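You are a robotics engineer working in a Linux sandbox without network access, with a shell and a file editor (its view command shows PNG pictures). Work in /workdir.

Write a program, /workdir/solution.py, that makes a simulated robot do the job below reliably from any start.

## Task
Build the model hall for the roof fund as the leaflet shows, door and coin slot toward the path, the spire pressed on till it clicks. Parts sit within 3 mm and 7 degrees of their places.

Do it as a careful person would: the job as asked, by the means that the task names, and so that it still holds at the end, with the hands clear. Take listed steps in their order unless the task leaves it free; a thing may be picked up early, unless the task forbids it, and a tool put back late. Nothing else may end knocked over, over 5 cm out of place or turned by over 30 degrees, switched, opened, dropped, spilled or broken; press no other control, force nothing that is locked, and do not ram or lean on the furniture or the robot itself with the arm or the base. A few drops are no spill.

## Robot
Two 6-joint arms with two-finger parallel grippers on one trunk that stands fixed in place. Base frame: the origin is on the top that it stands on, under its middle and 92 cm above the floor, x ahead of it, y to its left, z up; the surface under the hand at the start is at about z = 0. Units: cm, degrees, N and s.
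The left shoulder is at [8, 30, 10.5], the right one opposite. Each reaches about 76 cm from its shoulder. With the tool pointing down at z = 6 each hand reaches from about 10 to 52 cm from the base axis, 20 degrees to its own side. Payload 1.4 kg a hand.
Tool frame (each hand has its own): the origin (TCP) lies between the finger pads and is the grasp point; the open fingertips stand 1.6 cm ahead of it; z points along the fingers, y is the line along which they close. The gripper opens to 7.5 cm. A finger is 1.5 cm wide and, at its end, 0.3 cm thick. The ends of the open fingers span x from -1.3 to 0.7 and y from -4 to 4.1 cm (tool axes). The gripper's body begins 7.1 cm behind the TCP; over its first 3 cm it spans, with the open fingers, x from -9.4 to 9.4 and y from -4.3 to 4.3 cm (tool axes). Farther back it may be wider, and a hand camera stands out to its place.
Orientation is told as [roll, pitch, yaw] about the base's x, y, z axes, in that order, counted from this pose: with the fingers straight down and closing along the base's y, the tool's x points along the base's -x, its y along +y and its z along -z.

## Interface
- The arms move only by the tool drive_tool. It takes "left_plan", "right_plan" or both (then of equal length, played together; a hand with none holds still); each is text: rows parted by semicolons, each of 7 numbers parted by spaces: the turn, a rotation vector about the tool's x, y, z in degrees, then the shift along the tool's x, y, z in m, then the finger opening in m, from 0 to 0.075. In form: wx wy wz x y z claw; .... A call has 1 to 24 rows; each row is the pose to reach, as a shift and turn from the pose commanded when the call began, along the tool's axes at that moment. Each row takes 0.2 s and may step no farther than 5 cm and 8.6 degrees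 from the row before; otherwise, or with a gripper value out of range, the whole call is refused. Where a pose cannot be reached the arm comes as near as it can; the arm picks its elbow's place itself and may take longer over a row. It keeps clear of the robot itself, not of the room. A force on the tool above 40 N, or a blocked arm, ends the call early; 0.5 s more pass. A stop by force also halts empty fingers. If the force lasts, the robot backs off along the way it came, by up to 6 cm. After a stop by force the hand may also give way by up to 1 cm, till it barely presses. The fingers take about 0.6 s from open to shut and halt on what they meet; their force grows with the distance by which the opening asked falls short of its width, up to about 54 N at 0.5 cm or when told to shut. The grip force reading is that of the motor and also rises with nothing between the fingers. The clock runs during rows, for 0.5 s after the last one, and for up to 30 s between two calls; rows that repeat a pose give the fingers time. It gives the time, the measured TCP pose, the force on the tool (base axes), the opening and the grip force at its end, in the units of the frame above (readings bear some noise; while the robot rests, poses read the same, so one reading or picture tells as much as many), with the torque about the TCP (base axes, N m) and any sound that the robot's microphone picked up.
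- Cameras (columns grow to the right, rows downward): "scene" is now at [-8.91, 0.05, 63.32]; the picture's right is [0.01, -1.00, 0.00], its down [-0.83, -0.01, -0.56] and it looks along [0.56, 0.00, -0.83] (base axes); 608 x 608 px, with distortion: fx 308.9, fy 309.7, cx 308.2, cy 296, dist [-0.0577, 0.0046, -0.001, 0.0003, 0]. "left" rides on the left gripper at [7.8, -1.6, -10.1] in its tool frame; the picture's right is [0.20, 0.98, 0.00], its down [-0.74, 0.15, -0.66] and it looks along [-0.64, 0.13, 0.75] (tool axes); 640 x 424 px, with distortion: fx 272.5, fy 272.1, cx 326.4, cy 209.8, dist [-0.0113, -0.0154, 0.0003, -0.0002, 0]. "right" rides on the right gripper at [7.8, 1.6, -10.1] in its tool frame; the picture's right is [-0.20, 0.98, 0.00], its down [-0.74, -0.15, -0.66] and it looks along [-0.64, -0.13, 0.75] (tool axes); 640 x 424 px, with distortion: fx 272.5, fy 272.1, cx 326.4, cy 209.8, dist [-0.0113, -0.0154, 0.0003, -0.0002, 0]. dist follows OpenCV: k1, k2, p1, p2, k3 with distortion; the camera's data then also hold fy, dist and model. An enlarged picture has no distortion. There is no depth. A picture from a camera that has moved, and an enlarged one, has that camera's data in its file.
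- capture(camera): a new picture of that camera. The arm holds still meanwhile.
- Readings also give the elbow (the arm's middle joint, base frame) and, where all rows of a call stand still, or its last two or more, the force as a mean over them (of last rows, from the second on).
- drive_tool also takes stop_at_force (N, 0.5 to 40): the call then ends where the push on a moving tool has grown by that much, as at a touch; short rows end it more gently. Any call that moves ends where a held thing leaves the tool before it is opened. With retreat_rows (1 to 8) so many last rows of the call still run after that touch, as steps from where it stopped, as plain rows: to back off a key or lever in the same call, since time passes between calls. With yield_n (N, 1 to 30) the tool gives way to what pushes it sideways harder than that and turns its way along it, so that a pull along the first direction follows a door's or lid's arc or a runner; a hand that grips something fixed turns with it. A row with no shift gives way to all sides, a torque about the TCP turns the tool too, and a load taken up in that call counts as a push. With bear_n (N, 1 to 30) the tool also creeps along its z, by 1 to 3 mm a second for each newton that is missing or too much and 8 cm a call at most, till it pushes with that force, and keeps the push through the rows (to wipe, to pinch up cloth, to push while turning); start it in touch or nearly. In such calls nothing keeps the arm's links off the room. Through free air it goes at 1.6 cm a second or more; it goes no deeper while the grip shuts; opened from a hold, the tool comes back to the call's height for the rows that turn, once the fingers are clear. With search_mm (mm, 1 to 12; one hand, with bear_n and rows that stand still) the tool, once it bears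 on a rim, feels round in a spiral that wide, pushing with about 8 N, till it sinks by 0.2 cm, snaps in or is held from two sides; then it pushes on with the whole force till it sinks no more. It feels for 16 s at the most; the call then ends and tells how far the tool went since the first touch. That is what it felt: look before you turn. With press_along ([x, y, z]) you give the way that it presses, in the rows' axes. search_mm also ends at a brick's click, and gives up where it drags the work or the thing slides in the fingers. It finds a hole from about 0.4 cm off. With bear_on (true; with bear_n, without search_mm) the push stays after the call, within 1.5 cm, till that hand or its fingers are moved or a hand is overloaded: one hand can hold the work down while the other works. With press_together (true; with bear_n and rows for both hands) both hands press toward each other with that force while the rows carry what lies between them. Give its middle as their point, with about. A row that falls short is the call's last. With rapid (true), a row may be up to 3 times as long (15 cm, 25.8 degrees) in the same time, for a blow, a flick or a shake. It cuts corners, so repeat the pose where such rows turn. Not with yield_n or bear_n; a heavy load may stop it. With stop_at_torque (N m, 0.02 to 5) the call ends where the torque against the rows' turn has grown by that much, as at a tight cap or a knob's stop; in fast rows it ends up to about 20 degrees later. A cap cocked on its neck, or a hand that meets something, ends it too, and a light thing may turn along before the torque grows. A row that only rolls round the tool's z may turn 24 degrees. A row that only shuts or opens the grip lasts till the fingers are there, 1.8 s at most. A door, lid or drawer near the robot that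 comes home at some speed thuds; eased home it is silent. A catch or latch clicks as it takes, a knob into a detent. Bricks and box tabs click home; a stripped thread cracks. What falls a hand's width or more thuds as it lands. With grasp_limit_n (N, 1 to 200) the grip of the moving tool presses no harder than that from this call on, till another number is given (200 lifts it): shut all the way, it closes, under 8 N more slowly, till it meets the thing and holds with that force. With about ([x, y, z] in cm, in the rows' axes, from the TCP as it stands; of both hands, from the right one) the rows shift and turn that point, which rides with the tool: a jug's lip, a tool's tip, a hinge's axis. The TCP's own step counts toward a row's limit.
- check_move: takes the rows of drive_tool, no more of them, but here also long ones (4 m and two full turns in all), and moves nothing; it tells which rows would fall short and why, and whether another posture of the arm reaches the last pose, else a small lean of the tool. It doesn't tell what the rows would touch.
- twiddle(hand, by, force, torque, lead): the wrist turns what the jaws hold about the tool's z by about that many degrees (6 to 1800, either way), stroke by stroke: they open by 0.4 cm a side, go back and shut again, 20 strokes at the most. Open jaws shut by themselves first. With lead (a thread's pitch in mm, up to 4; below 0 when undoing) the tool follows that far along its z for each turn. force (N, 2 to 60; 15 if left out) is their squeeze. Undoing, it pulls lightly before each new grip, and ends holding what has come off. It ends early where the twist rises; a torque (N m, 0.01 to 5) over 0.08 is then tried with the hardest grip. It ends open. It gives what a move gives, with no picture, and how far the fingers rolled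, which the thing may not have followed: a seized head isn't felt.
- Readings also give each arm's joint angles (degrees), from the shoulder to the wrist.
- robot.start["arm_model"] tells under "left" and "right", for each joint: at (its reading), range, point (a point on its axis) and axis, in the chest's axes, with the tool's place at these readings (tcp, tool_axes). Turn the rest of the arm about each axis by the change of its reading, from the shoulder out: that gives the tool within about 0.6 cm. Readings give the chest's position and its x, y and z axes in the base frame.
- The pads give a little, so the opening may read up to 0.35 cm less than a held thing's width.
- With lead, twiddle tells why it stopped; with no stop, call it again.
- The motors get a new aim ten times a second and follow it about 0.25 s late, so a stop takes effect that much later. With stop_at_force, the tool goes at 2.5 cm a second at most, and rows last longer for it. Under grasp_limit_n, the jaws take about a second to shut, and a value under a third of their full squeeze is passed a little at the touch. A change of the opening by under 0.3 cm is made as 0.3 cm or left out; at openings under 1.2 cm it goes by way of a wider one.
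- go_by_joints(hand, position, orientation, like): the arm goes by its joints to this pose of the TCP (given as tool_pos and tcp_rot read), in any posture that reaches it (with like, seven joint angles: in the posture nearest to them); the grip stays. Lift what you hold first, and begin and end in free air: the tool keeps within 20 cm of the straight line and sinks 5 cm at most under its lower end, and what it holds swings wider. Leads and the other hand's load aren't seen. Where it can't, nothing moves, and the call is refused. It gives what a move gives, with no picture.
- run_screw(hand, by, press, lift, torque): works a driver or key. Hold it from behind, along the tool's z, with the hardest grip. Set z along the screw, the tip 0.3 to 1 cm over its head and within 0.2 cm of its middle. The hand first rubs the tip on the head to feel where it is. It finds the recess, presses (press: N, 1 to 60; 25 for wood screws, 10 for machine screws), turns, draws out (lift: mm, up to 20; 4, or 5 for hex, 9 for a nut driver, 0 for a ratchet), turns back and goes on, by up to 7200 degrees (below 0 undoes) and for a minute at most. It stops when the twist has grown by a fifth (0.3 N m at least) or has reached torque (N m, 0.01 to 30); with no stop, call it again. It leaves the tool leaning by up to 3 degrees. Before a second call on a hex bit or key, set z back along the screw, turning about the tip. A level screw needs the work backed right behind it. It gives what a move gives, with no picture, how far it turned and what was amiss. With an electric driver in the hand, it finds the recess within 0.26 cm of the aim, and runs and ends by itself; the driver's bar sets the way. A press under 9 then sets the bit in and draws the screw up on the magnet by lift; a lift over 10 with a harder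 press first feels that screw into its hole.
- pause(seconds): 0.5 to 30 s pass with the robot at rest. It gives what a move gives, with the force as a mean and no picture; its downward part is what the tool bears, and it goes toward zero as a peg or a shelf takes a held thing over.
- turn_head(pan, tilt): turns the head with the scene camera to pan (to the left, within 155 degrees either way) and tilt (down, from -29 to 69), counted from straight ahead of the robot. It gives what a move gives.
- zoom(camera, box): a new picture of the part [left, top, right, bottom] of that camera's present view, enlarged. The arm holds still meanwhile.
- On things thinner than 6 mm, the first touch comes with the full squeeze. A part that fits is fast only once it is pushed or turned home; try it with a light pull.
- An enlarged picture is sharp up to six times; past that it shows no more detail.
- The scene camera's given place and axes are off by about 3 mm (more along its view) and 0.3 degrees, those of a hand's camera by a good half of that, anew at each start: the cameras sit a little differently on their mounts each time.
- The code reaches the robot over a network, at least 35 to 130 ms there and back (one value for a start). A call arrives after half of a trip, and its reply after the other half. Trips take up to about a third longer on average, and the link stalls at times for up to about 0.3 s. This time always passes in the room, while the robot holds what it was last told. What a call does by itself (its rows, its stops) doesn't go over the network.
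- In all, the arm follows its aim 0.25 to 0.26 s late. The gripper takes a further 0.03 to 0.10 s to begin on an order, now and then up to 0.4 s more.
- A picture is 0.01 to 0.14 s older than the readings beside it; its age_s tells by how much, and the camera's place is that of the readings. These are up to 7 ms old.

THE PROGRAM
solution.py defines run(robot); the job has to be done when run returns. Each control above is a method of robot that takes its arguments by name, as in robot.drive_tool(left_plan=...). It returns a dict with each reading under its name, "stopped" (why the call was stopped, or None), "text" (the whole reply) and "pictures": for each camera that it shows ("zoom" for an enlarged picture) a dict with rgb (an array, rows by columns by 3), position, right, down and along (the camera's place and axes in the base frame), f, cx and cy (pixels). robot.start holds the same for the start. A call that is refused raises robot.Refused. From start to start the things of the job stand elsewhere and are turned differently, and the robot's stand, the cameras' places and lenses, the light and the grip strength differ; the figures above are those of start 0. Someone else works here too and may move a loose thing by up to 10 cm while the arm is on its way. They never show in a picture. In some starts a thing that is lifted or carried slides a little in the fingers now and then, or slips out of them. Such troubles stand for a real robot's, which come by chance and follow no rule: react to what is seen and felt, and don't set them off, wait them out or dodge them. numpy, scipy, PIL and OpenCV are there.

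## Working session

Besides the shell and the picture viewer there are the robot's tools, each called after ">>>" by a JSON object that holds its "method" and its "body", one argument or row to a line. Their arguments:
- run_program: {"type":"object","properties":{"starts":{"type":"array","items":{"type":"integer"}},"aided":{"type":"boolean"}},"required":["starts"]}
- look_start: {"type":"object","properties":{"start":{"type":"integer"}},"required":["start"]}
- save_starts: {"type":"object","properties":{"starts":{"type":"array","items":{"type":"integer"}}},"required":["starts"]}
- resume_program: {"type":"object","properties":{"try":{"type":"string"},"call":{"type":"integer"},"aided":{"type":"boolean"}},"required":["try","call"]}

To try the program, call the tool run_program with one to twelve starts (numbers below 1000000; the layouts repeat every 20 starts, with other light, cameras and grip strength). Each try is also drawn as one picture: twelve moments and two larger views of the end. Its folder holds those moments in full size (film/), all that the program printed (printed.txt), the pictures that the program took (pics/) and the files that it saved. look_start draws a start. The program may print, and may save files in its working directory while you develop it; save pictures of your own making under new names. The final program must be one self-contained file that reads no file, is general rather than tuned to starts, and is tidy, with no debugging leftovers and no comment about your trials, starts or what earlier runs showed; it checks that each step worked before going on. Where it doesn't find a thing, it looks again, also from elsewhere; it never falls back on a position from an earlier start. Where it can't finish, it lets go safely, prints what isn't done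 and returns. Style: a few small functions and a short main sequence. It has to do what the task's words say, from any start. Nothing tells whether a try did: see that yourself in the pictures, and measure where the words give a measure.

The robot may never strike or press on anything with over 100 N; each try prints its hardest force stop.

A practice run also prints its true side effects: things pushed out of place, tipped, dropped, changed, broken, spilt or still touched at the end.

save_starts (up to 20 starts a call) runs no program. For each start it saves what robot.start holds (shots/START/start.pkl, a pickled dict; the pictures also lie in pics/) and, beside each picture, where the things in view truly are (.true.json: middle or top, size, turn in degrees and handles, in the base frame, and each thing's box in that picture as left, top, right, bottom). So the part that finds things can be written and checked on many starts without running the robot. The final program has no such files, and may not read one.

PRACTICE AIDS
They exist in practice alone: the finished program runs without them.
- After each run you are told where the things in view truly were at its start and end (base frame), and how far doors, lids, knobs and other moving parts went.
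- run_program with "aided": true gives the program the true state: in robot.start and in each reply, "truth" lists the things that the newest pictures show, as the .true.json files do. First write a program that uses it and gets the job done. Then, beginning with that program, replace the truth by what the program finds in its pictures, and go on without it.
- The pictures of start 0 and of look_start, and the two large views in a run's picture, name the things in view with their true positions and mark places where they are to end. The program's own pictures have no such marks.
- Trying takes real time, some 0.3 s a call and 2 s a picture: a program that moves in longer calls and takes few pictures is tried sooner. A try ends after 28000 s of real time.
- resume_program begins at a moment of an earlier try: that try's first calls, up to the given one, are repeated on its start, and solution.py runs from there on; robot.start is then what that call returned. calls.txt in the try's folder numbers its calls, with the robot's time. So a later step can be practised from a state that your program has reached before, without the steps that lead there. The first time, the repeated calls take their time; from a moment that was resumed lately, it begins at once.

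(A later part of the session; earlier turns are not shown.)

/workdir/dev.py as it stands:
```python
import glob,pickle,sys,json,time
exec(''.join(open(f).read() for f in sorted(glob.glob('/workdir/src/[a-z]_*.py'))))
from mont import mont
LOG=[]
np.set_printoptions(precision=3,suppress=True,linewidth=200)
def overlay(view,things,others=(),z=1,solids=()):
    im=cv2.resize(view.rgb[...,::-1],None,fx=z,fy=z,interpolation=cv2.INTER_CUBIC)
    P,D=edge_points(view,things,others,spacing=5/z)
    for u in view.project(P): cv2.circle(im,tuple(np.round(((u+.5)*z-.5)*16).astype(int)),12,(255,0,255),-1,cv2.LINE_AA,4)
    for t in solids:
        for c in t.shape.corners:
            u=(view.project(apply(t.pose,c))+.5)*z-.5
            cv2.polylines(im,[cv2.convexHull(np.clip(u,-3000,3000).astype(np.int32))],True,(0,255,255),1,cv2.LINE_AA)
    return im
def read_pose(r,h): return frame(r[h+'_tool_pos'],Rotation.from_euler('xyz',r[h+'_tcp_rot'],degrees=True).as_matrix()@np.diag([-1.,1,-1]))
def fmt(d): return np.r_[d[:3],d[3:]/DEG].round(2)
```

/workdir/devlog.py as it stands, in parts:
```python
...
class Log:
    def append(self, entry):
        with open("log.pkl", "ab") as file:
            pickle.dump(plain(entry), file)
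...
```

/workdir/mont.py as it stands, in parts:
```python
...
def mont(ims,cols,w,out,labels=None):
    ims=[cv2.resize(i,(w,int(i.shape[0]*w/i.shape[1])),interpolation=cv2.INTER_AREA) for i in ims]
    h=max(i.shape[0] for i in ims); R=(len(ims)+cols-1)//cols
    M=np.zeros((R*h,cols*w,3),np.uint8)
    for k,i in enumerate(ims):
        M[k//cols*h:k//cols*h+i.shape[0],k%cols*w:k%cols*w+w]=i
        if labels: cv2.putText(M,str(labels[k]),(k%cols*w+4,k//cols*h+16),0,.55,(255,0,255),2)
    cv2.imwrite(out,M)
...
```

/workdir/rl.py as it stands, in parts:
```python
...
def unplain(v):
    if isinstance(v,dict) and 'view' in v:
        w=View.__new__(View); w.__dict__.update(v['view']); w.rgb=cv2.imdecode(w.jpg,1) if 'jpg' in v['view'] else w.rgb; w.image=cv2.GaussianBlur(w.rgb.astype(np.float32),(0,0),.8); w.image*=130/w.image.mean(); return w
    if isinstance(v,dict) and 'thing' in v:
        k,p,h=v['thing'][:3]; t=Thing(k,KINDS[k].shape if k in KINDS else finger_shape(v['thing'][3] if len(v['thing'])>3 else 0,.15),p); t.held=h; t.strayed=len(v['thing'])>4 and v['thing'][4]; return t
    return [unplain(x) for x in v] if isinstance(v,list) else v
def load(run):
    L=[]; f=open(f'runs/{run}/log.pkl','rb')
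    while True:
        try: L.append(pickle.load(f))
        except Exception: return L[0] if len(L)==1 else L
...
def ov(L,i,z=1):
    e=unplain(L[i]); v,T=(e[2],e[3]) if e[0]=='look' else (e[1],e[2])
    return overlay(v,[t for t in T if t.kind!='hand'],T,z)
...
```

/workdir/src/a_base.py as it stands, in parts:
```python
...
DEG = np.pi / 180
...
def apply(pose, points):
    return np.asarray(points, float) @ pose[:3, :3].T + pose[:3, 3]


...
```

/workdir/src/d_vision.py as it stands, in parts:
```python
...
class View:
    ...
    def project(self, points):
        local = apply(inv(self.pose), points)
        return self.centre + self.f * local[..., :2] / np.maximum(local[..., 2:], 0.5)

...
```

View /workdir/pics/m.png

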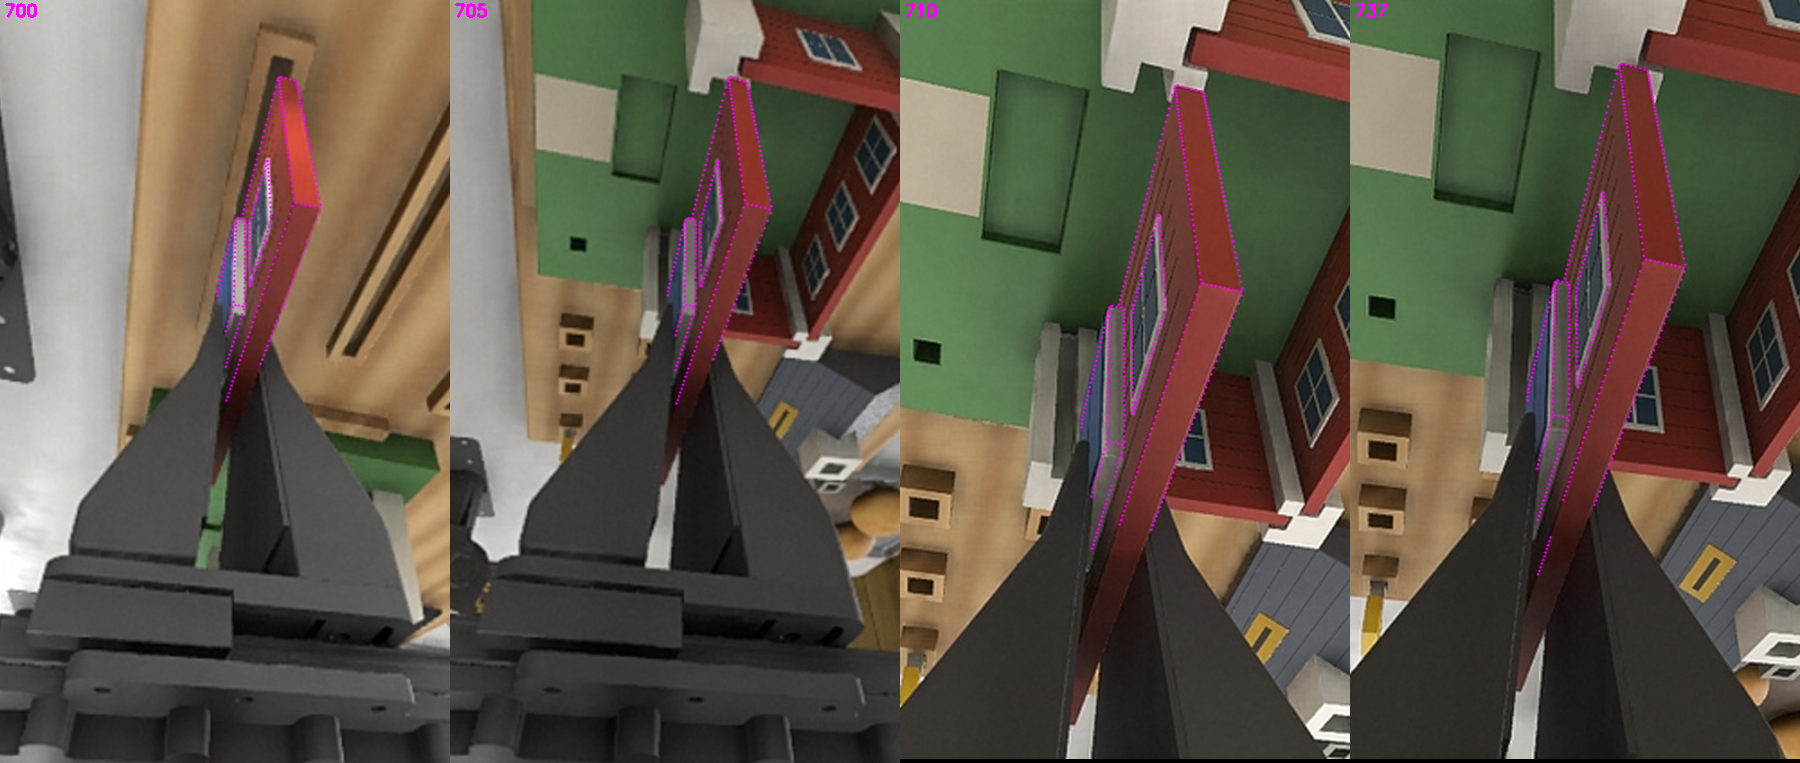

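```bash
cd /workdir; python3 sm.py 015 1 29 28 4 | cut -c1-260; python3 rl.py 015_start32 742 790 | grep -v drive | cut -c1-150
```

```text
== 015_start1
112 S1 t=133 | ent163 [ 0.05 -0.02 -1.39] n1 [1.42] | post 0.96 [0.02 0.01 0.01]
   619 TROUBLE the door wall is not where it was | door wall 0.86 [-0.05  0.01  0.18]
717 S8 t=648 | step 0.71 [ 0.18 -0.03  0.04] | step 0.95 [-0.01  0.01 -0.08]
829 S9 t=754 loc854:0.00
   861 SLID held roof 0.96 [ 0.19  0.    0.4  -0.01  0.12 -0.11] | roof 0.97 [0.06 0.01 0.07]
911 S10 t=827 | ROOF 0.91 [ 0.03 -0.02 -0.15] | chimney 0.87 [-0.06 -0.02 -0.  ]
1089 S12 t=980 | ROOF 0.90 [0.05 0.   0.24] loc1122:0.00 click@10 | spire 0.78 [ 0.01 -0.02  0.06]
1196 S13 t=1086 | ROOF 0.90 [ 0.07 -0.01  0.2 ]
   1259 SLID held tree 0.76 [-0.02 -0.    0.03  0.52 -3.4  -0.08] | tree 0.67 [ 0.01  0.01 -0.08]
   1321 TROUBLE the fingers did not close on the sign | ROOF 0.90 [ 0.06 -0.01  0.2 ]
   1372 TROUBLE the fingers did not close on the sign | ROOF 0.90 [ 0.06 -0.01  0.2 ]
   1423 TROUBLE the fingers did not close on the sign | ROOF 0.91 [ 0.06 -0.01  0.21]
   1467 TROUBLE the sign is not where it was | ROOF 0.90 [ 0.06 -0.01  0.21]
   1502 TROUBLE the sign is not where it was
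   1503 TROUBLE ^^^^^^
  File "solution.py", line 1514, in build
    raise Trouble(f"the {seat.kind} could not be built in")
<run_path>.Trouble: the sign could not be built in
 
   cpu 85    1503 TROUBLE ^^^^
== 015_start29
54 S0 t=80 | ent136 [ 0.01  0.02 -1.37] n9 [1.43] | post 0.95 [ 0.01 -0.01 -0.01]
   337 SLID held post 0.88 [ 0.1   0.01  0.23 -0.16  0.12  0.01] | post 0.95 [ 0.    0.01 -0.01]
   507 SLID held short wall 0.89 [ 0.22 -0.04  0.28 -0.19 -0.4  -0.02]
   514 SLID held short wall 0.97 [-0.01  0.04  0.32  0.13 -0.77  0.02] | short wall 0.86 [ 0.01 -0.03  0.14]
   595 SLID held long wall 0.86 [ 0.19 -0.04  0.13 -0.31 -1.42  0.07]
   602 SLID held long wall 0.93 [-0.06  0.04  0.18  0.07  0.64 -0.06] | long wall 0.82 [ 0.02  0.   -0.27] | (head) long wall 0.94 [-0.05  0.05 -0.  ]
715 S8 t=665 | step 0.75 [ 0.08 -0.18  0.  ] | step 0.94 [-0.02 -0.   -0.08]
922 S10 t=851 | ROOF 0.89 [-0.04 -0.04 -0.25] | chimney 0.81 [ 0.    0.02 -0.04]
   1047 SLID held tower 0.87 [ 0.09 -0.01  0.28 -0.02 -0.89  0.04]
   1061 SLID held tower 0.82 [ 0.09 -0.04 -0.14 -0.23  0.96 -0.18] | tower 0.83 [ 0.05  0.   -0.03]
1076 S12 t=983 | ROOF 0.88 [-0.01 -0.09 -0.21] loc1108:0.00 click@16 | spire 0.80 [ 0.01 -0.01  0.07]
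1193 S13 t=1100 | ROOF 0.90 [ 0.01 -0.11 -0.21] loc1205:0.56 loc1209:0.33
   1211 TROUBLE the hand camera does not show what it should | ROOF 0.90 [ 0.02 -0.11 -0.22] loc1224:0.53
   1226 TROUBLE the hand camera does not show what it should | ROOF 0.89 [ 0.02 -0.11 -0.23] loc1239:0.54
   1241 TROUBLE the hand camera does not show what it should | ROOF 0.89 [ 0.02 -0.11 -0.23] loc1254:0.48
   1256 TROUBLE the hand camera does not show what it should | ROOF 0.90 [ 0.02 -0.11 -0.23] loc1269:0.44
   1271 TROUBLE the hand camera does not show what it should
   1272 TROUBLE ^^^^^^
  File "solution.py", line 1514, in build
    raise Trouble(f"the {seat.kind} could not be built in")
<run_path>.Trouble: the tree could not be built in
 
   cpu 68    1272 TROUBLE ^^^^
== 015_start28
59 S0 t=89 | ent118 [ 0.    0.03 -1.37] n0 [1.49] | post 0.95 [ 0.03 -0.    0.02]
291 S3 t=300 | ent342 [-0.03 -0.01 -1.34] n0 [1.49] | post 0.95 [-0.02 -0.01  0.  ]
   383 SLID held short wall 0.90 [-0.18  0.07  0.07 -1.02 -3.29  0.01] | short wall 0.85 [ 0.01 -0.01  0.19]
   632 SLID held long wall 0.84 [-0.24  0.08  0.13 -1.24 -2.7   0.31]
   639 SLID held long wall 0.94 [-0.04  0.04  0.17  0.12  0.33 -0.12] | long wall 0.83 [ 0.02  0.   -0.11]
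   755 SLID held door wall 0.91 [-0.12  0.06  0.12 -0.27 -0.89  0.31] | door wall 0.87 [-0.02  0.01  0.18]
809 S8 t=739 | step 0.74 [ 0.12 -0.03  0.16] strayed step@881
   923 SLID held step 0.85 [-0.27  0.16  0.44 -0.34 -1.25 -0.15] | ent947 [ 0.   -0.08  0.01] n3 [0.13, 0.18, 0.26] | ent987 [-0.05 -0.07  0.  ] n8 [0.18, 0.18, 0.23] | ent1056 [ 0.14 -0.09  0.04] n23 [0.13, 0.15, 0.25]
   1123 SLID held step 0.82 [ 0.17 -0.08 -0.25  0.13  0.33  0.1 ] | ent1124 [-0.3  -0.06 -0.42] n38 [0.21, 0.6] | step 0.95 [ 0.03  0.03 -0.  ]
   1168 SLID held roof 0.89 [ 0.12  0.01  0.28  0.24 -0.06  0.05] | roof 0.86 [ 0.02 -0.06  0.16]
1222 S10 t=1167 | ROOF 0.91 [-0.05  0.09 -0.11] | chimney 0.81 [ 0.02  0.02 -0.02]
1432 S12 t=1355 | ROOF 0.90 [-0.03  0.08 -0.01] loc1465:0.00 click@13 | spire 0.51 [-0.   -0.03  0.15]
1525 S13 t=1449 | ROOF 0.86 [-0.02  0.06  0.04]
   1575 SLID held tree 0.70 [ 0.05  0.05 -0.14  0.21  0.14 -0.05]
   1624 SLID held tree 0.67 [ 0.07  0.04 -0.13 -0.25 -0.39  0.04] | ent1625 [ 0.14  0.01 -1.55] n17 [1.74] | tree 0.55 [ 0.02 -0.   -0.08] | (head) tree 0.45 [-0.03  0.01 -0.  ]
   1639 TROUBLE held: the tree does not sit in its place
   1640 TROUBLE the tree does not sit in its place | ROOF 0.86 [-0.02  0.07  0.03]
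   1645 TROUBLE no tree was found | ROOF 0.87 [-0.02  0.07  0.04]
   1650 TROUBLE no tree was found | ROOF 0.87 [-0.02  0.07  0.04]
   1655 TROUBLE no tree was found | ROOF 0.86 [-0.02  0.07  0.05]
   1660 TROUBLE no tree was found
   1661 TROUBLE ^^^^^^
  File "solution.py", line 1514, in build
    raise Trouble(f"the {seat.kind} could not be built in")
<run_path>.Trouble: the tree could not be built in
 
   cpu 80    1661 TROUBLE ^^^^
== 015_start4
54 S0 t=79 | ent111 [-0.02 -0.01 -1.32] n4 [1.43] | post 0.97 [-0. -0. -0.] | ent215 [ 0.03  0.02 -1.26] n9 [1.23] | post 0.97 [ 0.   -0.01  0.03]
305 S2 t=325 | ent399 [-0.03  0.02 -1.38] n15 [1.45] | post 0.95 [-0.01 -0.   -0.04]
   451 SLID held post 0.88 [ 0.07  0.01  0.17 -0.22 -0.    0.01] | post 0.91 [ 0.01 -0.02  0.05]
593 S5 t=595 | ent651 [-0.18  0.05 -1.6 ] n1 [1.54] | short wall 0.87 [-0.02  0.01  0.14]
673 S6 t=654 | ent743 [-0.    0.07 -1.59] n4 [1.53] | long wall 0.87 [-0.02  0.03  0.13]
765 S7 t=723 | ent834 [-0.21  0.12 -1.37] n4 [1.37] | door wall 0.82 [-0.04  0.03  0.15]
   946 SLID held step 0.85 [-0.12 -0.06  0.2   0.11 -0.69 -0.01]
   968 SLID held step 0.82 [ 0.12  0.05 -0.19 -0.08  0.59 -0.03] | ent1004 [ 0.1  -0.01 -0.4 ] n13 [0.39] | step 0.96 [ 0.01  0.04 -0.05]
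1018 S9 t=943 loc1051:0.00 | roof 0.94 [ 0.09 -0.07  0.05]
1097 S10 t=1014 | ROOF 0.91 [ 0.02 -0.05 -0.05]
   1139 SLID held chimney 0.83 [-0.08  0.04  0.13  0.16  0.21 -0.09] | ent1203 [-0.05  0.02 -0.94] n15 [1.01] | chimney 0.85 [ 0.01 -0.02 -0.02]
1213 S11 t=1128 | ent1274 [-0.08 -0.01 -0.97] n4 [0.94] | tower 0.81 [ 0.02 -0.02  0.02]
1284 S12 t=1187 | ROOF 0.89 [ 0.05 -0.08  0.03] loc1324:0.00 | ent1364 [-0.03  0.   -0.79] n4 [0.1, 0.13, 0.11] click@16 | spire 0.84 [ 0.   -0.01  0.08]
1392 S13 t=1302 | ROOF 0.90 [ 0.15 -0.11 -0.11]
   1474 SLID held tree 0.77 [ 0.03 -0.   -0.02 -0.58 -3.43  0.08] | tree 0.62 [ 0.02 -0.   -0.13]
1498 S14 t=1418 | sign 0.96 [ 0.06 -0.02 -0.03] | ROOF 0.89 [ 0.15 -0.11 -0.14] 
   cpu 93 1498 S14 t=1418 | si
742 step 7 685.5 48.85
743 PLAN 2.15 (['door wall', 'left'], 'lean 12')
746 located 0.635 [ 0.03  0.02  0.04  0.19  0.08 -0.21] [0.12 0.12 0.12 0.38 0.38 0.36]
747 strayed door wall 0.635
748 located 0.852 [ 0.03  0.03  0.04  0.2   0.08 -0.2 ] [0.12 0.12 0.12 0.38 0.38 0.36]
749 look f=272 found 0.85 err [ 0.06 -0.25  0.08 -0.04 -0.01 -0.08]
750   refit door wall 0.27 [-0.04  0.    0.    0.1   0.15  1.6 ]
751 trouble the door wall is not where it was
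757 plate shift [-0.01 -0.01  0.   -0.    0.   -0.  ]
760 PLAN 2.16 (['door wall', 'left'], 'lean 12')
764 located 0.839 [ 0.02  0.02  0.04 -0.23 -0.18  0.07] [0.14 0.13 0.12 0.42 0.4  0.36]
765 look f=272 found 0.84 err [-0.19 -0.23  0.07 -0.11 -0.14 -0.18]
766   refit door wall 0.74 [ 0.05 -0.    0.    0.02 -0.49  0.04]
768 located 0.693 [-0.08 -0.01  0.04 -0.15 -0.15 -0.11] [0.13 0.13 0.12 0.41 0.39 0.36]
769 look f=272 found 0.65 err [ 0.19 -0.13  0.07 -0.1  -0.09  0.03]
770 look f=482 found 0.65 err [ 0.19 -0.13  0.07 -0.1  -0.09  0.03]
771   refit door wall 0.63 [-0.15  0.12 -0.01  0.05  1.28 -0.  ]
773 located 0.712 [-0.    0.02  0.03  0.09 -0.07  0.04] [0.13 0.13 0.12 0.41 0.39 0.36]
774 look f=272 found 0.71 err [-0.06  0.06 -0.12  0.08 -0.08 -0.01]
775   refit door wall 0.71 [ 0.06 -0.03  0.    0.06 -0.57  0.01]
776 grasp miss [ 0.12 -0.06  0.06  1.09  0.09  0.02]
779 located 0.754 [-0.03  0.04  0.02 -0.14 -0.02 -0.08] [0.13 0.13 0.12 0.42 0.4  0.36]
780 look f=272 found 0.75 err [ 0.05 -0.02 -0.03 -0.07  0.   -0.06]
781   refit held door wall 0.56 [-0.13 -0.19  0.23 -0.52 -2.55 -0.31]
785 located 0.953 [-0.11 -0.06  0.09  0.13 -0.1   0.2 ] [0.12 0.12 0.11 0.37 0.37 0.36]
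786 look f=272 found 0.95 err [-0.13 -0.05 -0.09  0.14  0.13  0.06]
787   refit held door wall 0.70 [-0.1  -0.2   0.15 -0.39 -2.12 -0.32]
789 located 0.934 [-0.06 -0.02  0.06  0.02 -0.09  0.13] [0.12 0.12 0.11 0.37 0.37 0.36]
```

```bash
cd /workdir; python3 rl.py 015_start1 1270 1325 | grep -v located| cut -c1-150; cat > /tmp/a.py <<'E'
from rl import *
L=load('015_start1'); L2=load('015_start29'); L3=load('015_start32')
idx=[i for i in range(1270,1321) if L[i][0]=='look']
print(idx)
ims=[ov(L,i,1.4) for i in (idx[0],idx[2],idx[-1])]+[ov(L2,i,1.4) for i in (1206,1210)]+[ov(L3,749,1.4)]
mont(ims,2,900,'pics/m.png',['1:%d'%idx[0],'1:%d'%idx[2],'1:%d'%idx[-1],'29:1206','29:1210','32:749'])
E
python3 - < /tmp/a.py
```

```text
1270 drive r 3 q [ 67.4  12.9 100.9  53.5 118.7  63.7] q-c [ 0.04  0.04  0.3   0.02 -0.24 -0.09] w 2.83 F [1.1 1.3 0.8] 
1272 look f=272 found 0.97 err [-0.05  0.01  0.   -0.01 -0.1  -0.16]
1273 lowered [ 0.34  0.04  0.29 -0.09 -1.27 -0.01] 1
1274 drive r 3 q [ 67.4  12.9 100.9  53.5 118.7  63.7] q-c [-0.01  0.11  0.28  0.12 -0.38 -0.11] w 2.83 F [-0.4 -1.  -0.7] 
1275 drive r 4 q [ 67.3  12.9 100.9  53.5 118.7  63.6] q-c [-0.09  0.1   0.27  0.11 -0.39 -0.16] w 4.03 F [-0.3  0.5 -0.1] 
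1276 drive r 18 q [ 67.3  12.2  92.2  63.2 118.7  63.5] q-c [ 0.04  0.45  0.25  0.07  0.02 -0.01] w 4.03 F [0.9 2.5 0.7] 
1278 look f=272 found 0.92 err [0.06 0.18 0.02 0.04 0.26 0.06]
1279 look f=827 found 0.92 err [0.06 0.18 0.02 0.04 0.26 0.06]
1280   refit tree 0.67 [ 0.01  0.01 -0.08 -0.23  0.01 -0.05]
1281 placed tree 0.673 [ 0.01  0.01 -0.08 -0.23  0.01 -0.05]
1282   refit tree 0.60 [-0.04  0.02 -0.01 -0.08 -0.2  -0.03]
1283 step 14 1176.9 84.941
1284 PLAN 4.63 (['sign', 'right'], 'lean 28')
1285 drive r 4 q [ 66.8  -2.3  92.3  62.9 118.2  63.4] q-c [-0.44  0.73  0.12 -0.28 -0.49 -0.13] w 4.03 F [ 0.9  0.5 -1.7] 
1286 drive r 22 q [ -0.4 -48.1 134.8  56.5  91.3   0.1] q-c [ 6.76 -3.41 -4.53  1.88  3.77  7.07] w 5.63 F [1.1 1.7 4. ] 
1288 look f=272 found 0.95 err [-0.25 -0.24 -0.16  0.19 -0.44 -0.17]
1289   refit sign 0.87 [-0.    0.01 -0.    0.01  0.01 -0.41]
1290 drive r 10 q [ -0.4 -41.4 134.9  54.4  90.9  -0. ] q-c [ 5.82 -3.45 -3.78  1.72  2.32  5.76] w 5.63 F [ 0.9  1.  -0.6] 
1292 look f=272 found 0.92 err [-0.5   0.11 -0.04  0.04 -0.61 -0.25]
1293 look f=919 found 0.92 err [-0.5   0.11 -0.04  0.04 -0.61 -0.25]
1294   refit sign 0.88 [-0.   -0.01 -0.   -0.11  0.07 -0.03]
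1295 drive r 14 q [  1.4 -42.5 137.2  51.3  91.8   1.5] q-c [ 7.18 -4.08 -6.27  3.27  2.87  7.12] w 5.63 F [-0.3  2.9  4.1] 
1297 look f=272 found 0.94 err [-0.09  0.05 -0.14  0.19 -0.2   0.11]
1298   refit sign 0.91 [ 0.    0.   -0.   -0.01  0.02 -0.16]
1299 grasp miss [ 3.62 -2.12  3.16  0.42  7.27 -0.59]
1300 drive r 18 q [  1.4 -42.5 137.2  51.3  91.8   1.5] q-c [ 7.5  -2.03 -6.59  3.65  3.18  7.26] w 5.63 F [-0.9  2.8  3.1] 
1301 drive r 24 q [  8.3 -37.8 131.8  53.   94.2   6.6] q-c [ 6.92 -1.51 -5.22  1.92  2.64  5.38] w 5.63 F [-1.8 -0.8 -4.9] 
1302 drive r 24 q [  7.6 -32.8 131.7  53.4  94.    6.7] q-c [ 6.19 -2.43 -5.39  2.38  2.47  5.46] w 5.63 F [-2.1  1.3 -2.2] 
1303 drive r 19 q [  7.3 -29.  131.5  53.9  93.6   6.7] q-c [ 5.91 -3.1  -5.53  2.81  2.06  5.45] w 5.63 F [-2.1  0.3 -2.5] 
1305 look f=272 found 0.94 err [ 0.01  0.09 -0.08  0.08 -0.07  0.09]
1306   refit sign 0.91 [ 0.   -0.   -0.   -0.01  0.    0.04]
1307 grasp miss [ 3.5  -4.09  2.1   0.66 -2.96 -0.32]
1308 drive r 20 q [  1.9 -41.  137.5  50.9  91.3   1.8] q-c [ 8.34 -0.75 -6.53  3.41  3.06  7.87] w 5.63 F [1.6 2.3 3.6] 
1309 drive r 24 q [  8.9 -35.8 132.2  51.6  92.9   6.7] q-c [ 7.04 -0.98 -5.06  1.2   2.06  5.39] w 5.63 F [-1.8 -1.1 -3.9] 
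1310 drive r 24 q [  8.6 -30.6 132.   52.2  92.7   6.7] q-c [ 6.69 -1.76 -5.26  1.81  1.9   5.37] w 5.63 F [-2.   0.6 -2.7] 
1311 drive r 11 q [  8.1 -28.4 131.9  52.4  92.2   6.7] q-c [ 6.24 -1.99 -5.37  2.01  1.4   5.36] w 5.63 F [-2.4  1.4 -3. ] 
1313 look f=272 found 0.97 err [ 0.06  0.07 -0.06  0.05 -0.08  0.12]
1314   refit sign 0.93 [-0.   -0.   -0.   -0.01  0.01 -0.1 ]
1315 grasp miss [ 3.74 -4.87  1.52  2.54 -2.72  0.49]
1316 drive r 20 q [  2.5 -40.4 138.2  49.4  90.9   2.2] q-c [ 9.25 -0.46 -6.07  2.08  2.81  8.41] w 5.63 F [2.  2.3 3.1] 
1317 drive r 24 q [ 10.2 -35.  133.4  49.3  91.8   6.8] q-c [ 7.63 -0.75 -4.58  0.66  1.68  5.34] w 5.63 F [-2.9 -1.2 -4.2] 
1318 drive r 24 q [  9.8 -29.8 133.2  49.4  91.6   6.8] q-c [ 7.25 -1.42 -4.79  0.82  1.46  5.31] w 5.63 F [-3.   0.1 -2.8] 
1319 drive r 6 q [  9.8 -28.6 133.2  49.5  91.6   6.8] q-c [ 7.26 -1.42 -4.8   0.85  1.46  5.36] w 5.63 F [-4.4 -0.7 -3.3] 
1320 drive r 4 q [  9.8 -28.3 133.1  49.5  91.6   6.8] q-c [ 7.25 -1.14 -4.89  0.87  1.46  5.3 ] w 0.0 F [-1.5  0.1 -3.7] 
1321 trouble the fingers did not close on the sign
1322 drive r 4 q [  9.9 -28.3 133.1  49.4  91.7   6.8] q-c [ 7.35 -1.14 -4.87  0.82  1.55  5.3 ] w 1.01 F [0.3 0.  0.5] 
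1323 drive r 11 q [ 16.  -28.  122.5  55.   92.5  10.7] q-c [ 6.15  0.32 -5.8   1.11  0.84  4.01] w 1.01 F [-0.4  0.  -2.4] 
1324 drive r 3 q [ 22.  -28.6 117.   55.2  94.2  14. ] q-c [ 6.02  0.73 -5.47  0.16  1.68  3.24] w 1.01 F [ 0.6 -0.8 -4.5] 
[1272, 1278, 1279, 1288, 1292, 1293, 1297, 1305, 1313]
```

View /workdir/pics/m.png

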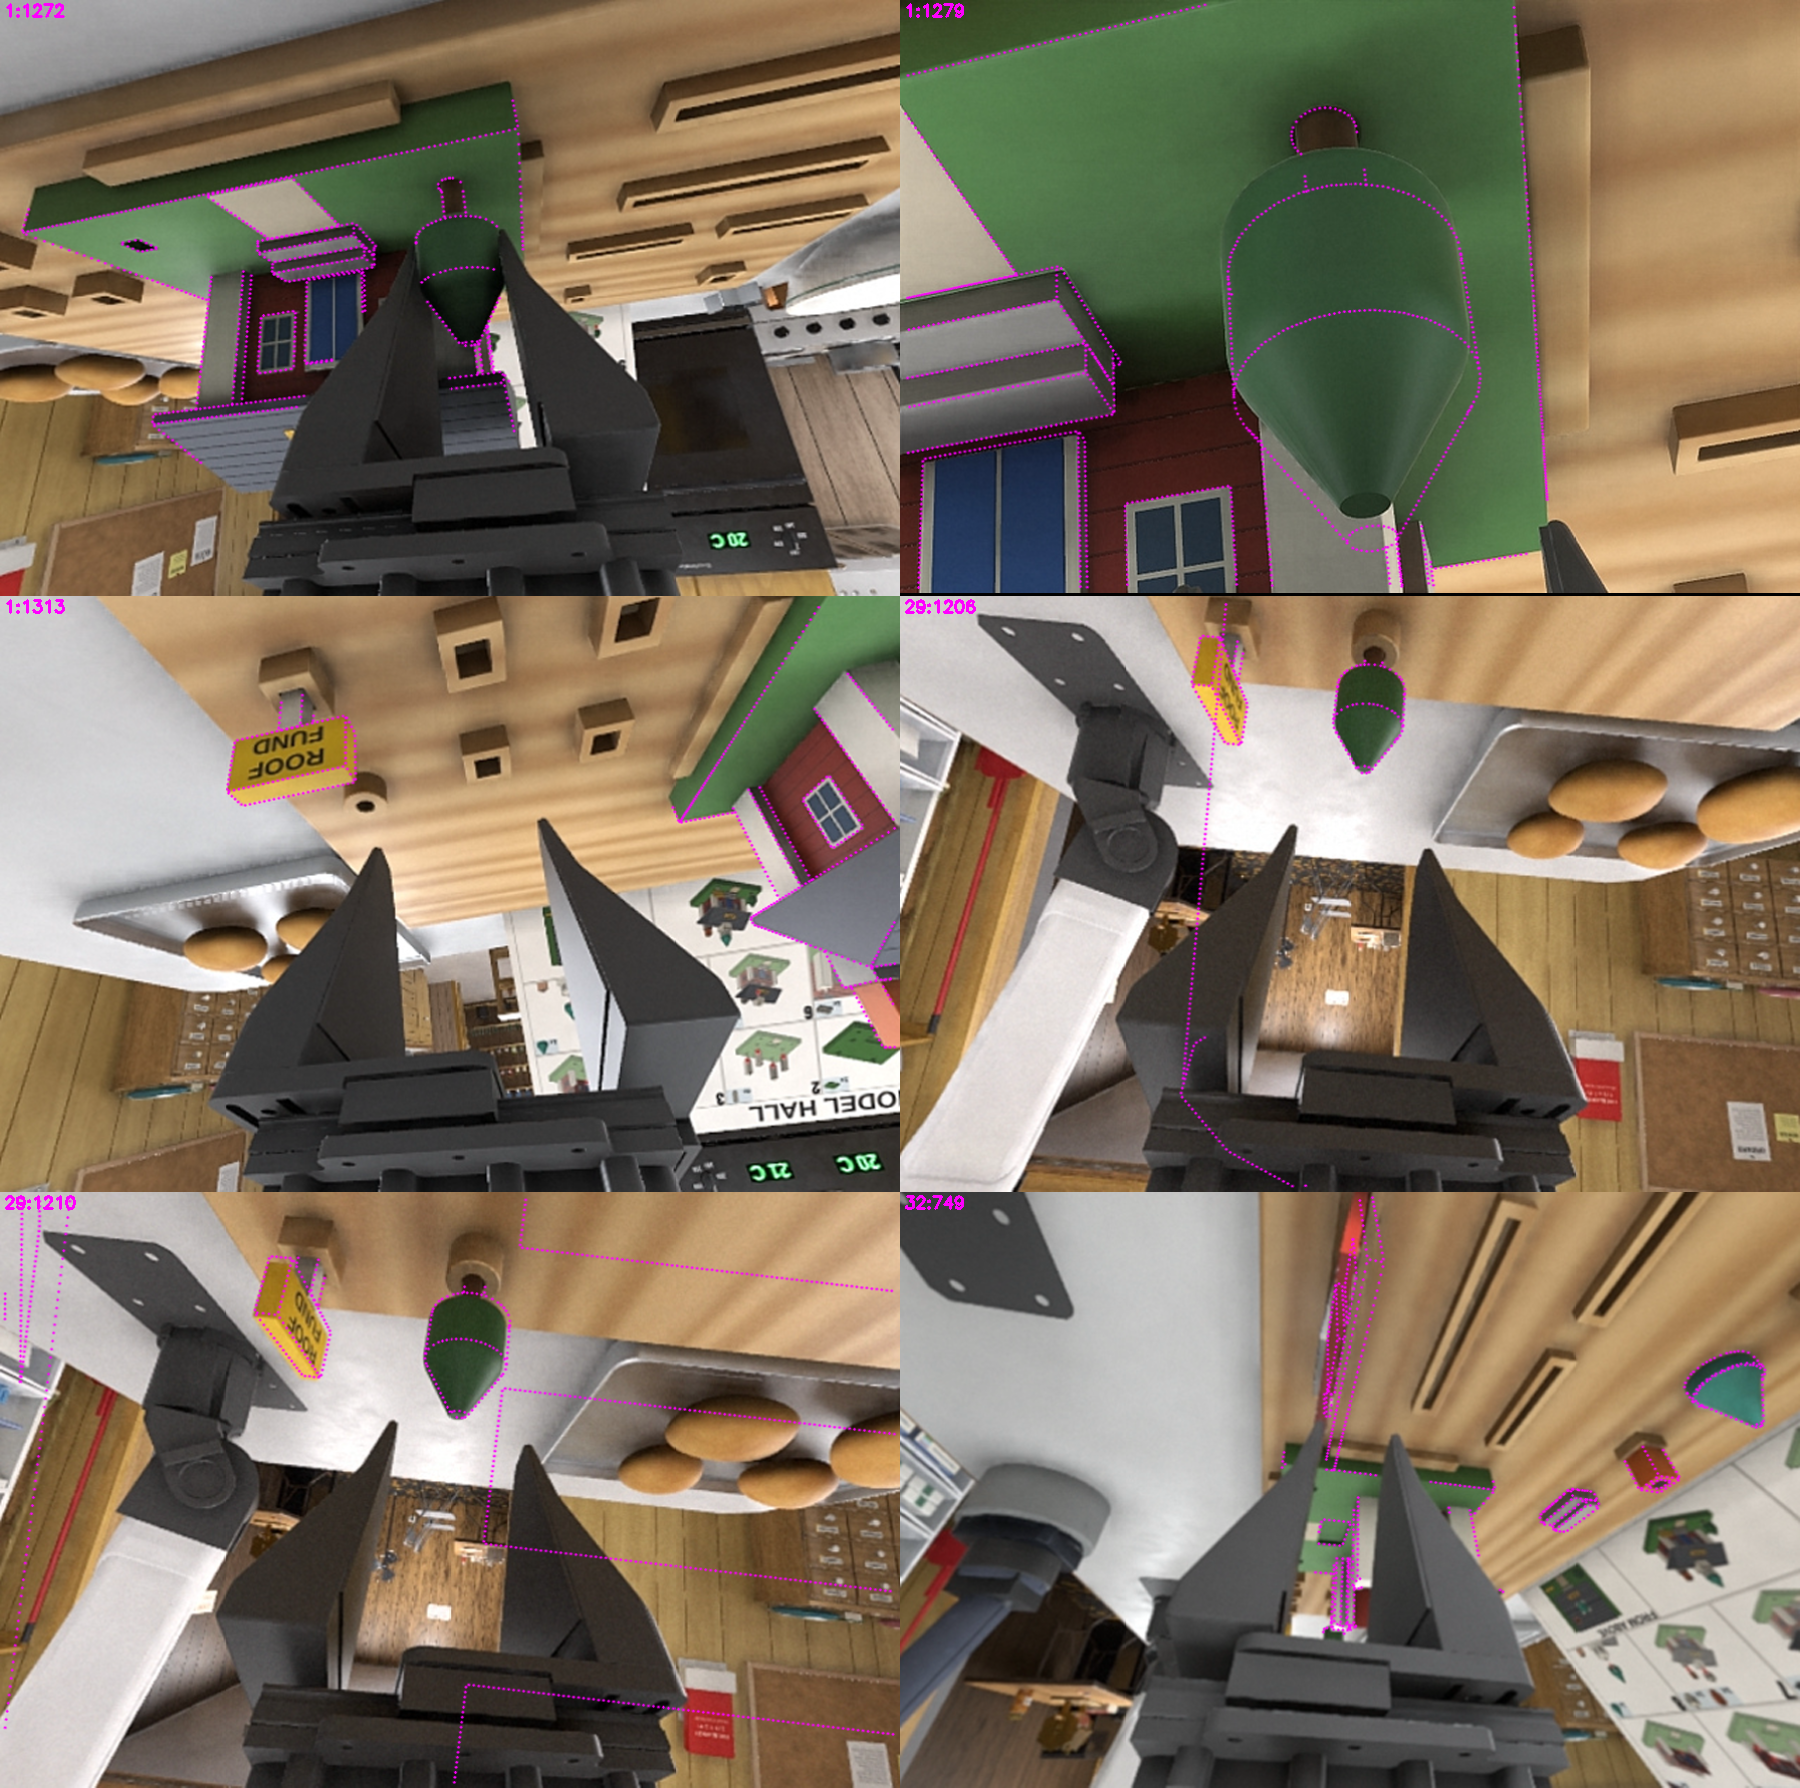

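```bash
cd /workdir; cat > /tmp/a.py <<'E'
from rl import *
L=load('015_start1')
print(L[1286][7][:900]); print(L[1295][7][:500])
import collections
for k in (1,4,23,26,27,28,29,30,31,32):
    L=load('015_start%d'%k)
    for i,e in enumerate(L):
        if e[0]=='drive':
            t=[l for l in e[7].split('\n') if not re.match(r'(left|right|t:|chest|head)',l)]
            t=' '.join(t)
            if ('short' in t or 'near' in t or 'clear' in t) and not (k==1 and i>1290): print(k,i,e[1],(e[2][-1]/DEG).round(0),((e[3]-e[2][-1])/DEG).round(1),t[:150])
E
python3 - < /tmp/a.py | cut -c1-330 | head -70
```

```text
t: 1184.1
left_tool_pos: [34.43, 43.25, 31.16]
left_tcp_rot: [0.4, -49.8, 24.3]
left_contact_force: [0.0, -0.2, -0.3]
left_torque: [0.0, 0.08, -0.03]
left_width: 5.18
left_grip_force: 0.1
left_joint angles: [-25.0, -15.5, 0.0, 85.3, 60.4, 89.9, -0.4]
left_elbow: [1.41, 27.92, 35.9]
right_tool_pos: [23.32, -30.5, 13.66]
right_tcp_rot: [-1.3, -36.8, -0.5]
right_contact_force: [1.1, 1.7, 4.0]
right_torque: [-0.05, 0.06, -0.14]
right_width: 5.63
right_grip_force: 0.1
right_joint angles: [-0.4, -48.1, 0.0, 134.8, 56.5, 91.3, 0.1]
right_elbow: [-11.59, -29.9, 28.1]
right hand out of reach, approached as far as the arm can: row 17 (row 17: the arm would meet the robot's body; short by 0.4 cm and 1.0 degrees)
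right joints allow a turn about the tool's z of: [130.0, 0.0]
chest position: [0.01, -0.01, 10.51]
chest axes: [[1.0, 0.0, 0.0], [0.0, 1.0, 0.0], [0.0, 0.0, 1.0]]
head pan, tilt: [-0.1, 55.
t: 1189.9
left_tool_pos: [34.44, 43.26, 31.15]
left_tcp_rot: [0.4, -49.8, 24.3]
left_contact_force: [-0.4, -0.3, 0.4]
left_torque: [-0.05, 0.1, -0.03]
left_width: 5.18
left_grip_force: 0.1
left_joint angles: [-25.0, -15.5, 0.0, 85.4, 60.3, 89.9, -0.4]
left_elbow: [1.41, 27.92, 35.9]
right_tool_pos: [24.85, -29.94, 11.53]
right_tcp_rot: [-0.8, -34.0, -0.4]
right_contact_force: [-0.3, 2.9, 4.1]
right_torque: [0.02, 0.1, -0.07]
right_width: 5.63
right_grip_force: 0.1
right_joint angles: [1.4, -42.5
```

```bash
cd /workdir; cat > /tmp/a.py <<'E'
from rl import *
ims=[];lab=[]
for k,n in ((23,0),(1,0),(32,1),(4,0)):
    L=load('015_start%d'%k)
    i=[i for i,e in enumerate(L) if e[0]=='survey'][n]
    e=unplain(L[i]); v,T=e[1],e[2]
    w=[t for t in T if t.kind=='door wall'][0]
    im=overlay(v,T,T,2); c=(v.project(apply(w.pose,(4,0,3)))*2).astype(int)
    x0,y0=max(c[0]-330,0),max(c[1]-240,0)
    ims.append(im[y0:y0+480,x0:x0+660]); lab.append('%d:%d'%(k,i)); print(v.size,v.f)
mont(ims,2,880,'pics/m.png',lab)
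E
python3 - < /tmp/a.py
```

```text
[1360  608] 1368.8
[1379  608] 1370.3
[1364  608] 1313.6
[1329  608] 1313.4
```

View /workdir/pics/m.png

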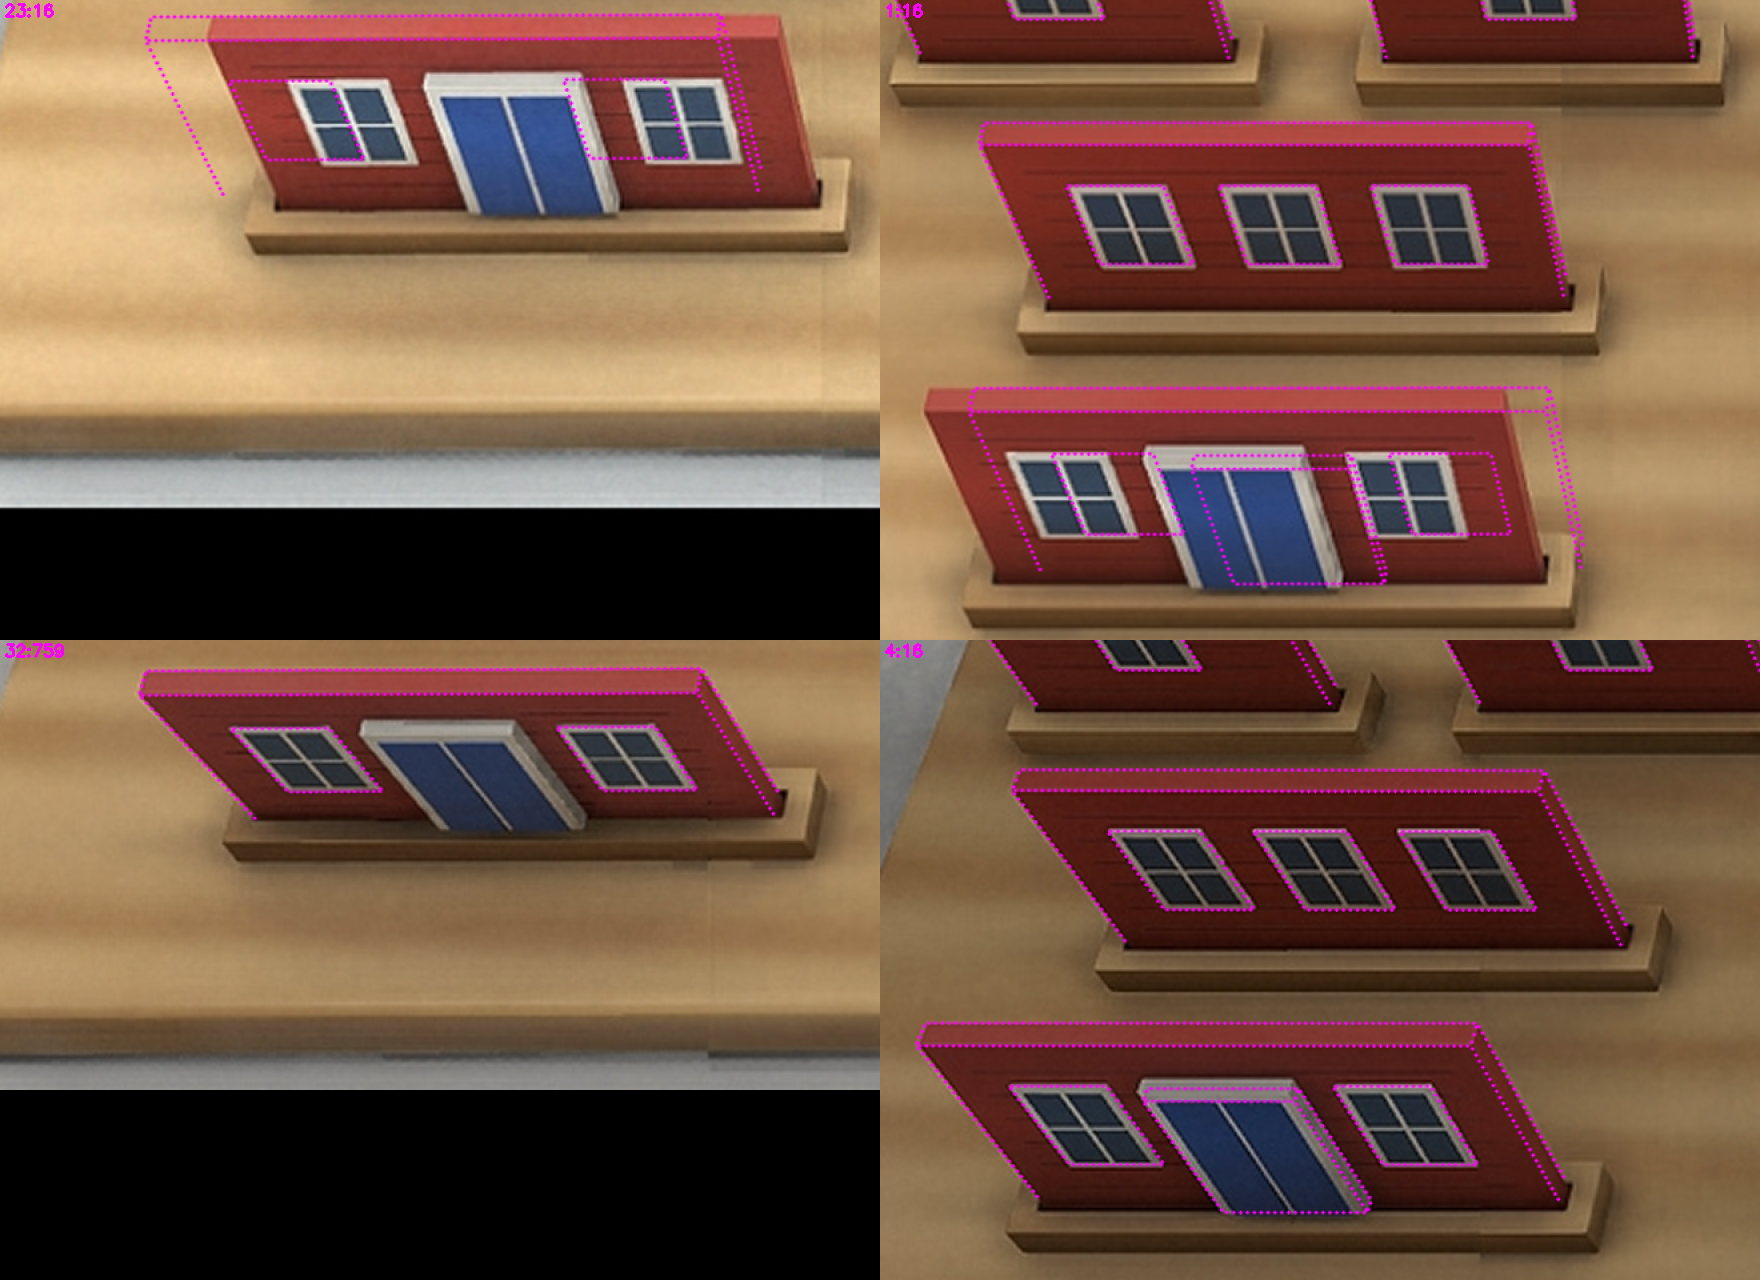

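```bash
cd /workdir; cat > /tmp/a.py <<'E'
from rl import *
import collections
C=collections.Counter()
for k in (1,4,23,26,27,28,29,30,31,32):
    L=load('015_start%d'%k)
    for i,e in enumerate(L):
        if e[0]=='drive':
            for l in e[7].split('\n'):
                if not re.match(r'((left|right)_|t:|chest|head|(left|right) joints allow)',l):
                    key=re.sub(r'[-\d.]+','#',l)[:150]
                    C[key]+=1
                    if C[key]<=3: print(k,i,e[1],(e[2][-1]/DEG).round(0),((e[3]-e[2][-1])/DEG).round(1),l[:190])
for k,v in C.most_common(): print(v,k)
E
python3 - < /tmp/a.py | cut -c1-330 | head -70; grep -c . runs/015_start1/calls.txt; grep -h "go_by" runs/015_start1/calls.txt | head -3
```

```text
1 1184 left [52. 21. 69. 68. 86. -9.] [ 0.2 -2.8 -2.4 -4.   0.  -0.2] heard: snap
1 1286 right [ -7. -45. 139.  55.  88.  -7.] [ 6.8 -3.4 -4.5  1.9  3.8  7.1] right hand out of reach, approached as far as the arm can: row 17 (row 17: the arm would meet the robot's body; short by 0.4 cm and 1.0 degrees)
1 1295 right [ -6. -38. 144.  48.  89.  -6.] [ 7.2 -4.1 -6.3  3.3  2.9  7.1] right hand out of reach, approached as far as the arm can: row 10 (row 10: the arm would meet the robot's body; short by 0.6 cm and 1.0 degrees)
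1 1300 right [ -6. -40. 144.  48.  89.  -6.] [ 7.5 -2.  -6.6  3.6  3.2  7.3] right hand out of reach, approached as far as the arm can: row 1 (row 1: the arm would meet the robot's body; short by 0.4 cm and 4.0 degrees)
1 1470 right [-15. -48. 112.  62.  85.  -4.] [-61.   -2.8 -13.8  19.8 -49.1 -28.9] right hand out of reach, approached as far as the arm can: row 3 (row 3: joint 4 at its end (1 is at the shoulder); short by 0.7 cm and 1.0 degrees)
1 1493 right [ -6. -51. 136.  49.  89.  -7.] [ 24.2 -21.   -7.5   2.5  24.3   7.8] right hand out of reach, approached as far as the arm can: row 4 (row 4: the arm can't take that pose from this posture; short by 0.5 cm and 1.0 degrees)
4 1101 right [-12.  -8.  77.  64.  95.   9.] [ 0.4  1.  -0.6  1.   1.   1.2] the right forearm leant on something, up to 8 N
4 1380 left [36.  3. 92. 68. 94.  1.] [ 0.1 -2.8 -2.7 -2.4  0.3 -0.1] heard: snap
26 1309 left [ 41.  10.  86.  70.  81. -16.] [-0.1 -4.5 -3.7 -4.4 -0.7  0. ] heard: snap
27 1047 right [-19. -13.  82.  62.  92.   4.] [ 0.1  0.6 -1.5  1.7  1.2  1.5] the right forearm leant on something, up to 11 N
28 1226 right [-13.  -9.  78.  63.  89.  -5.] [ 0.9  1.4 -1.7  1.9 -0.4 -1. ] the right forearm leant on something, up to 7 N
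18 right hand out of reach, approached as far as the arm can: row # (row #: the arm would meet the robot's body; short by # cm and # degrees)
8 heard: snap
4 the right forearm leant on something, up to # N
1 right hand out of reach, approached as far as the arm can: row # (row #: joint # at its end (# is at the shoulder); short by # cm and # degrees)
1 right hand out of reach, approached as far as the arm can: row # (row #: the arm can't take that pose from this posture; short by # cm and # degrees)
838
1 1.1 s go_by_joints
2 2.2 s go_by_joints
3 3.2 s go_by_joints
```

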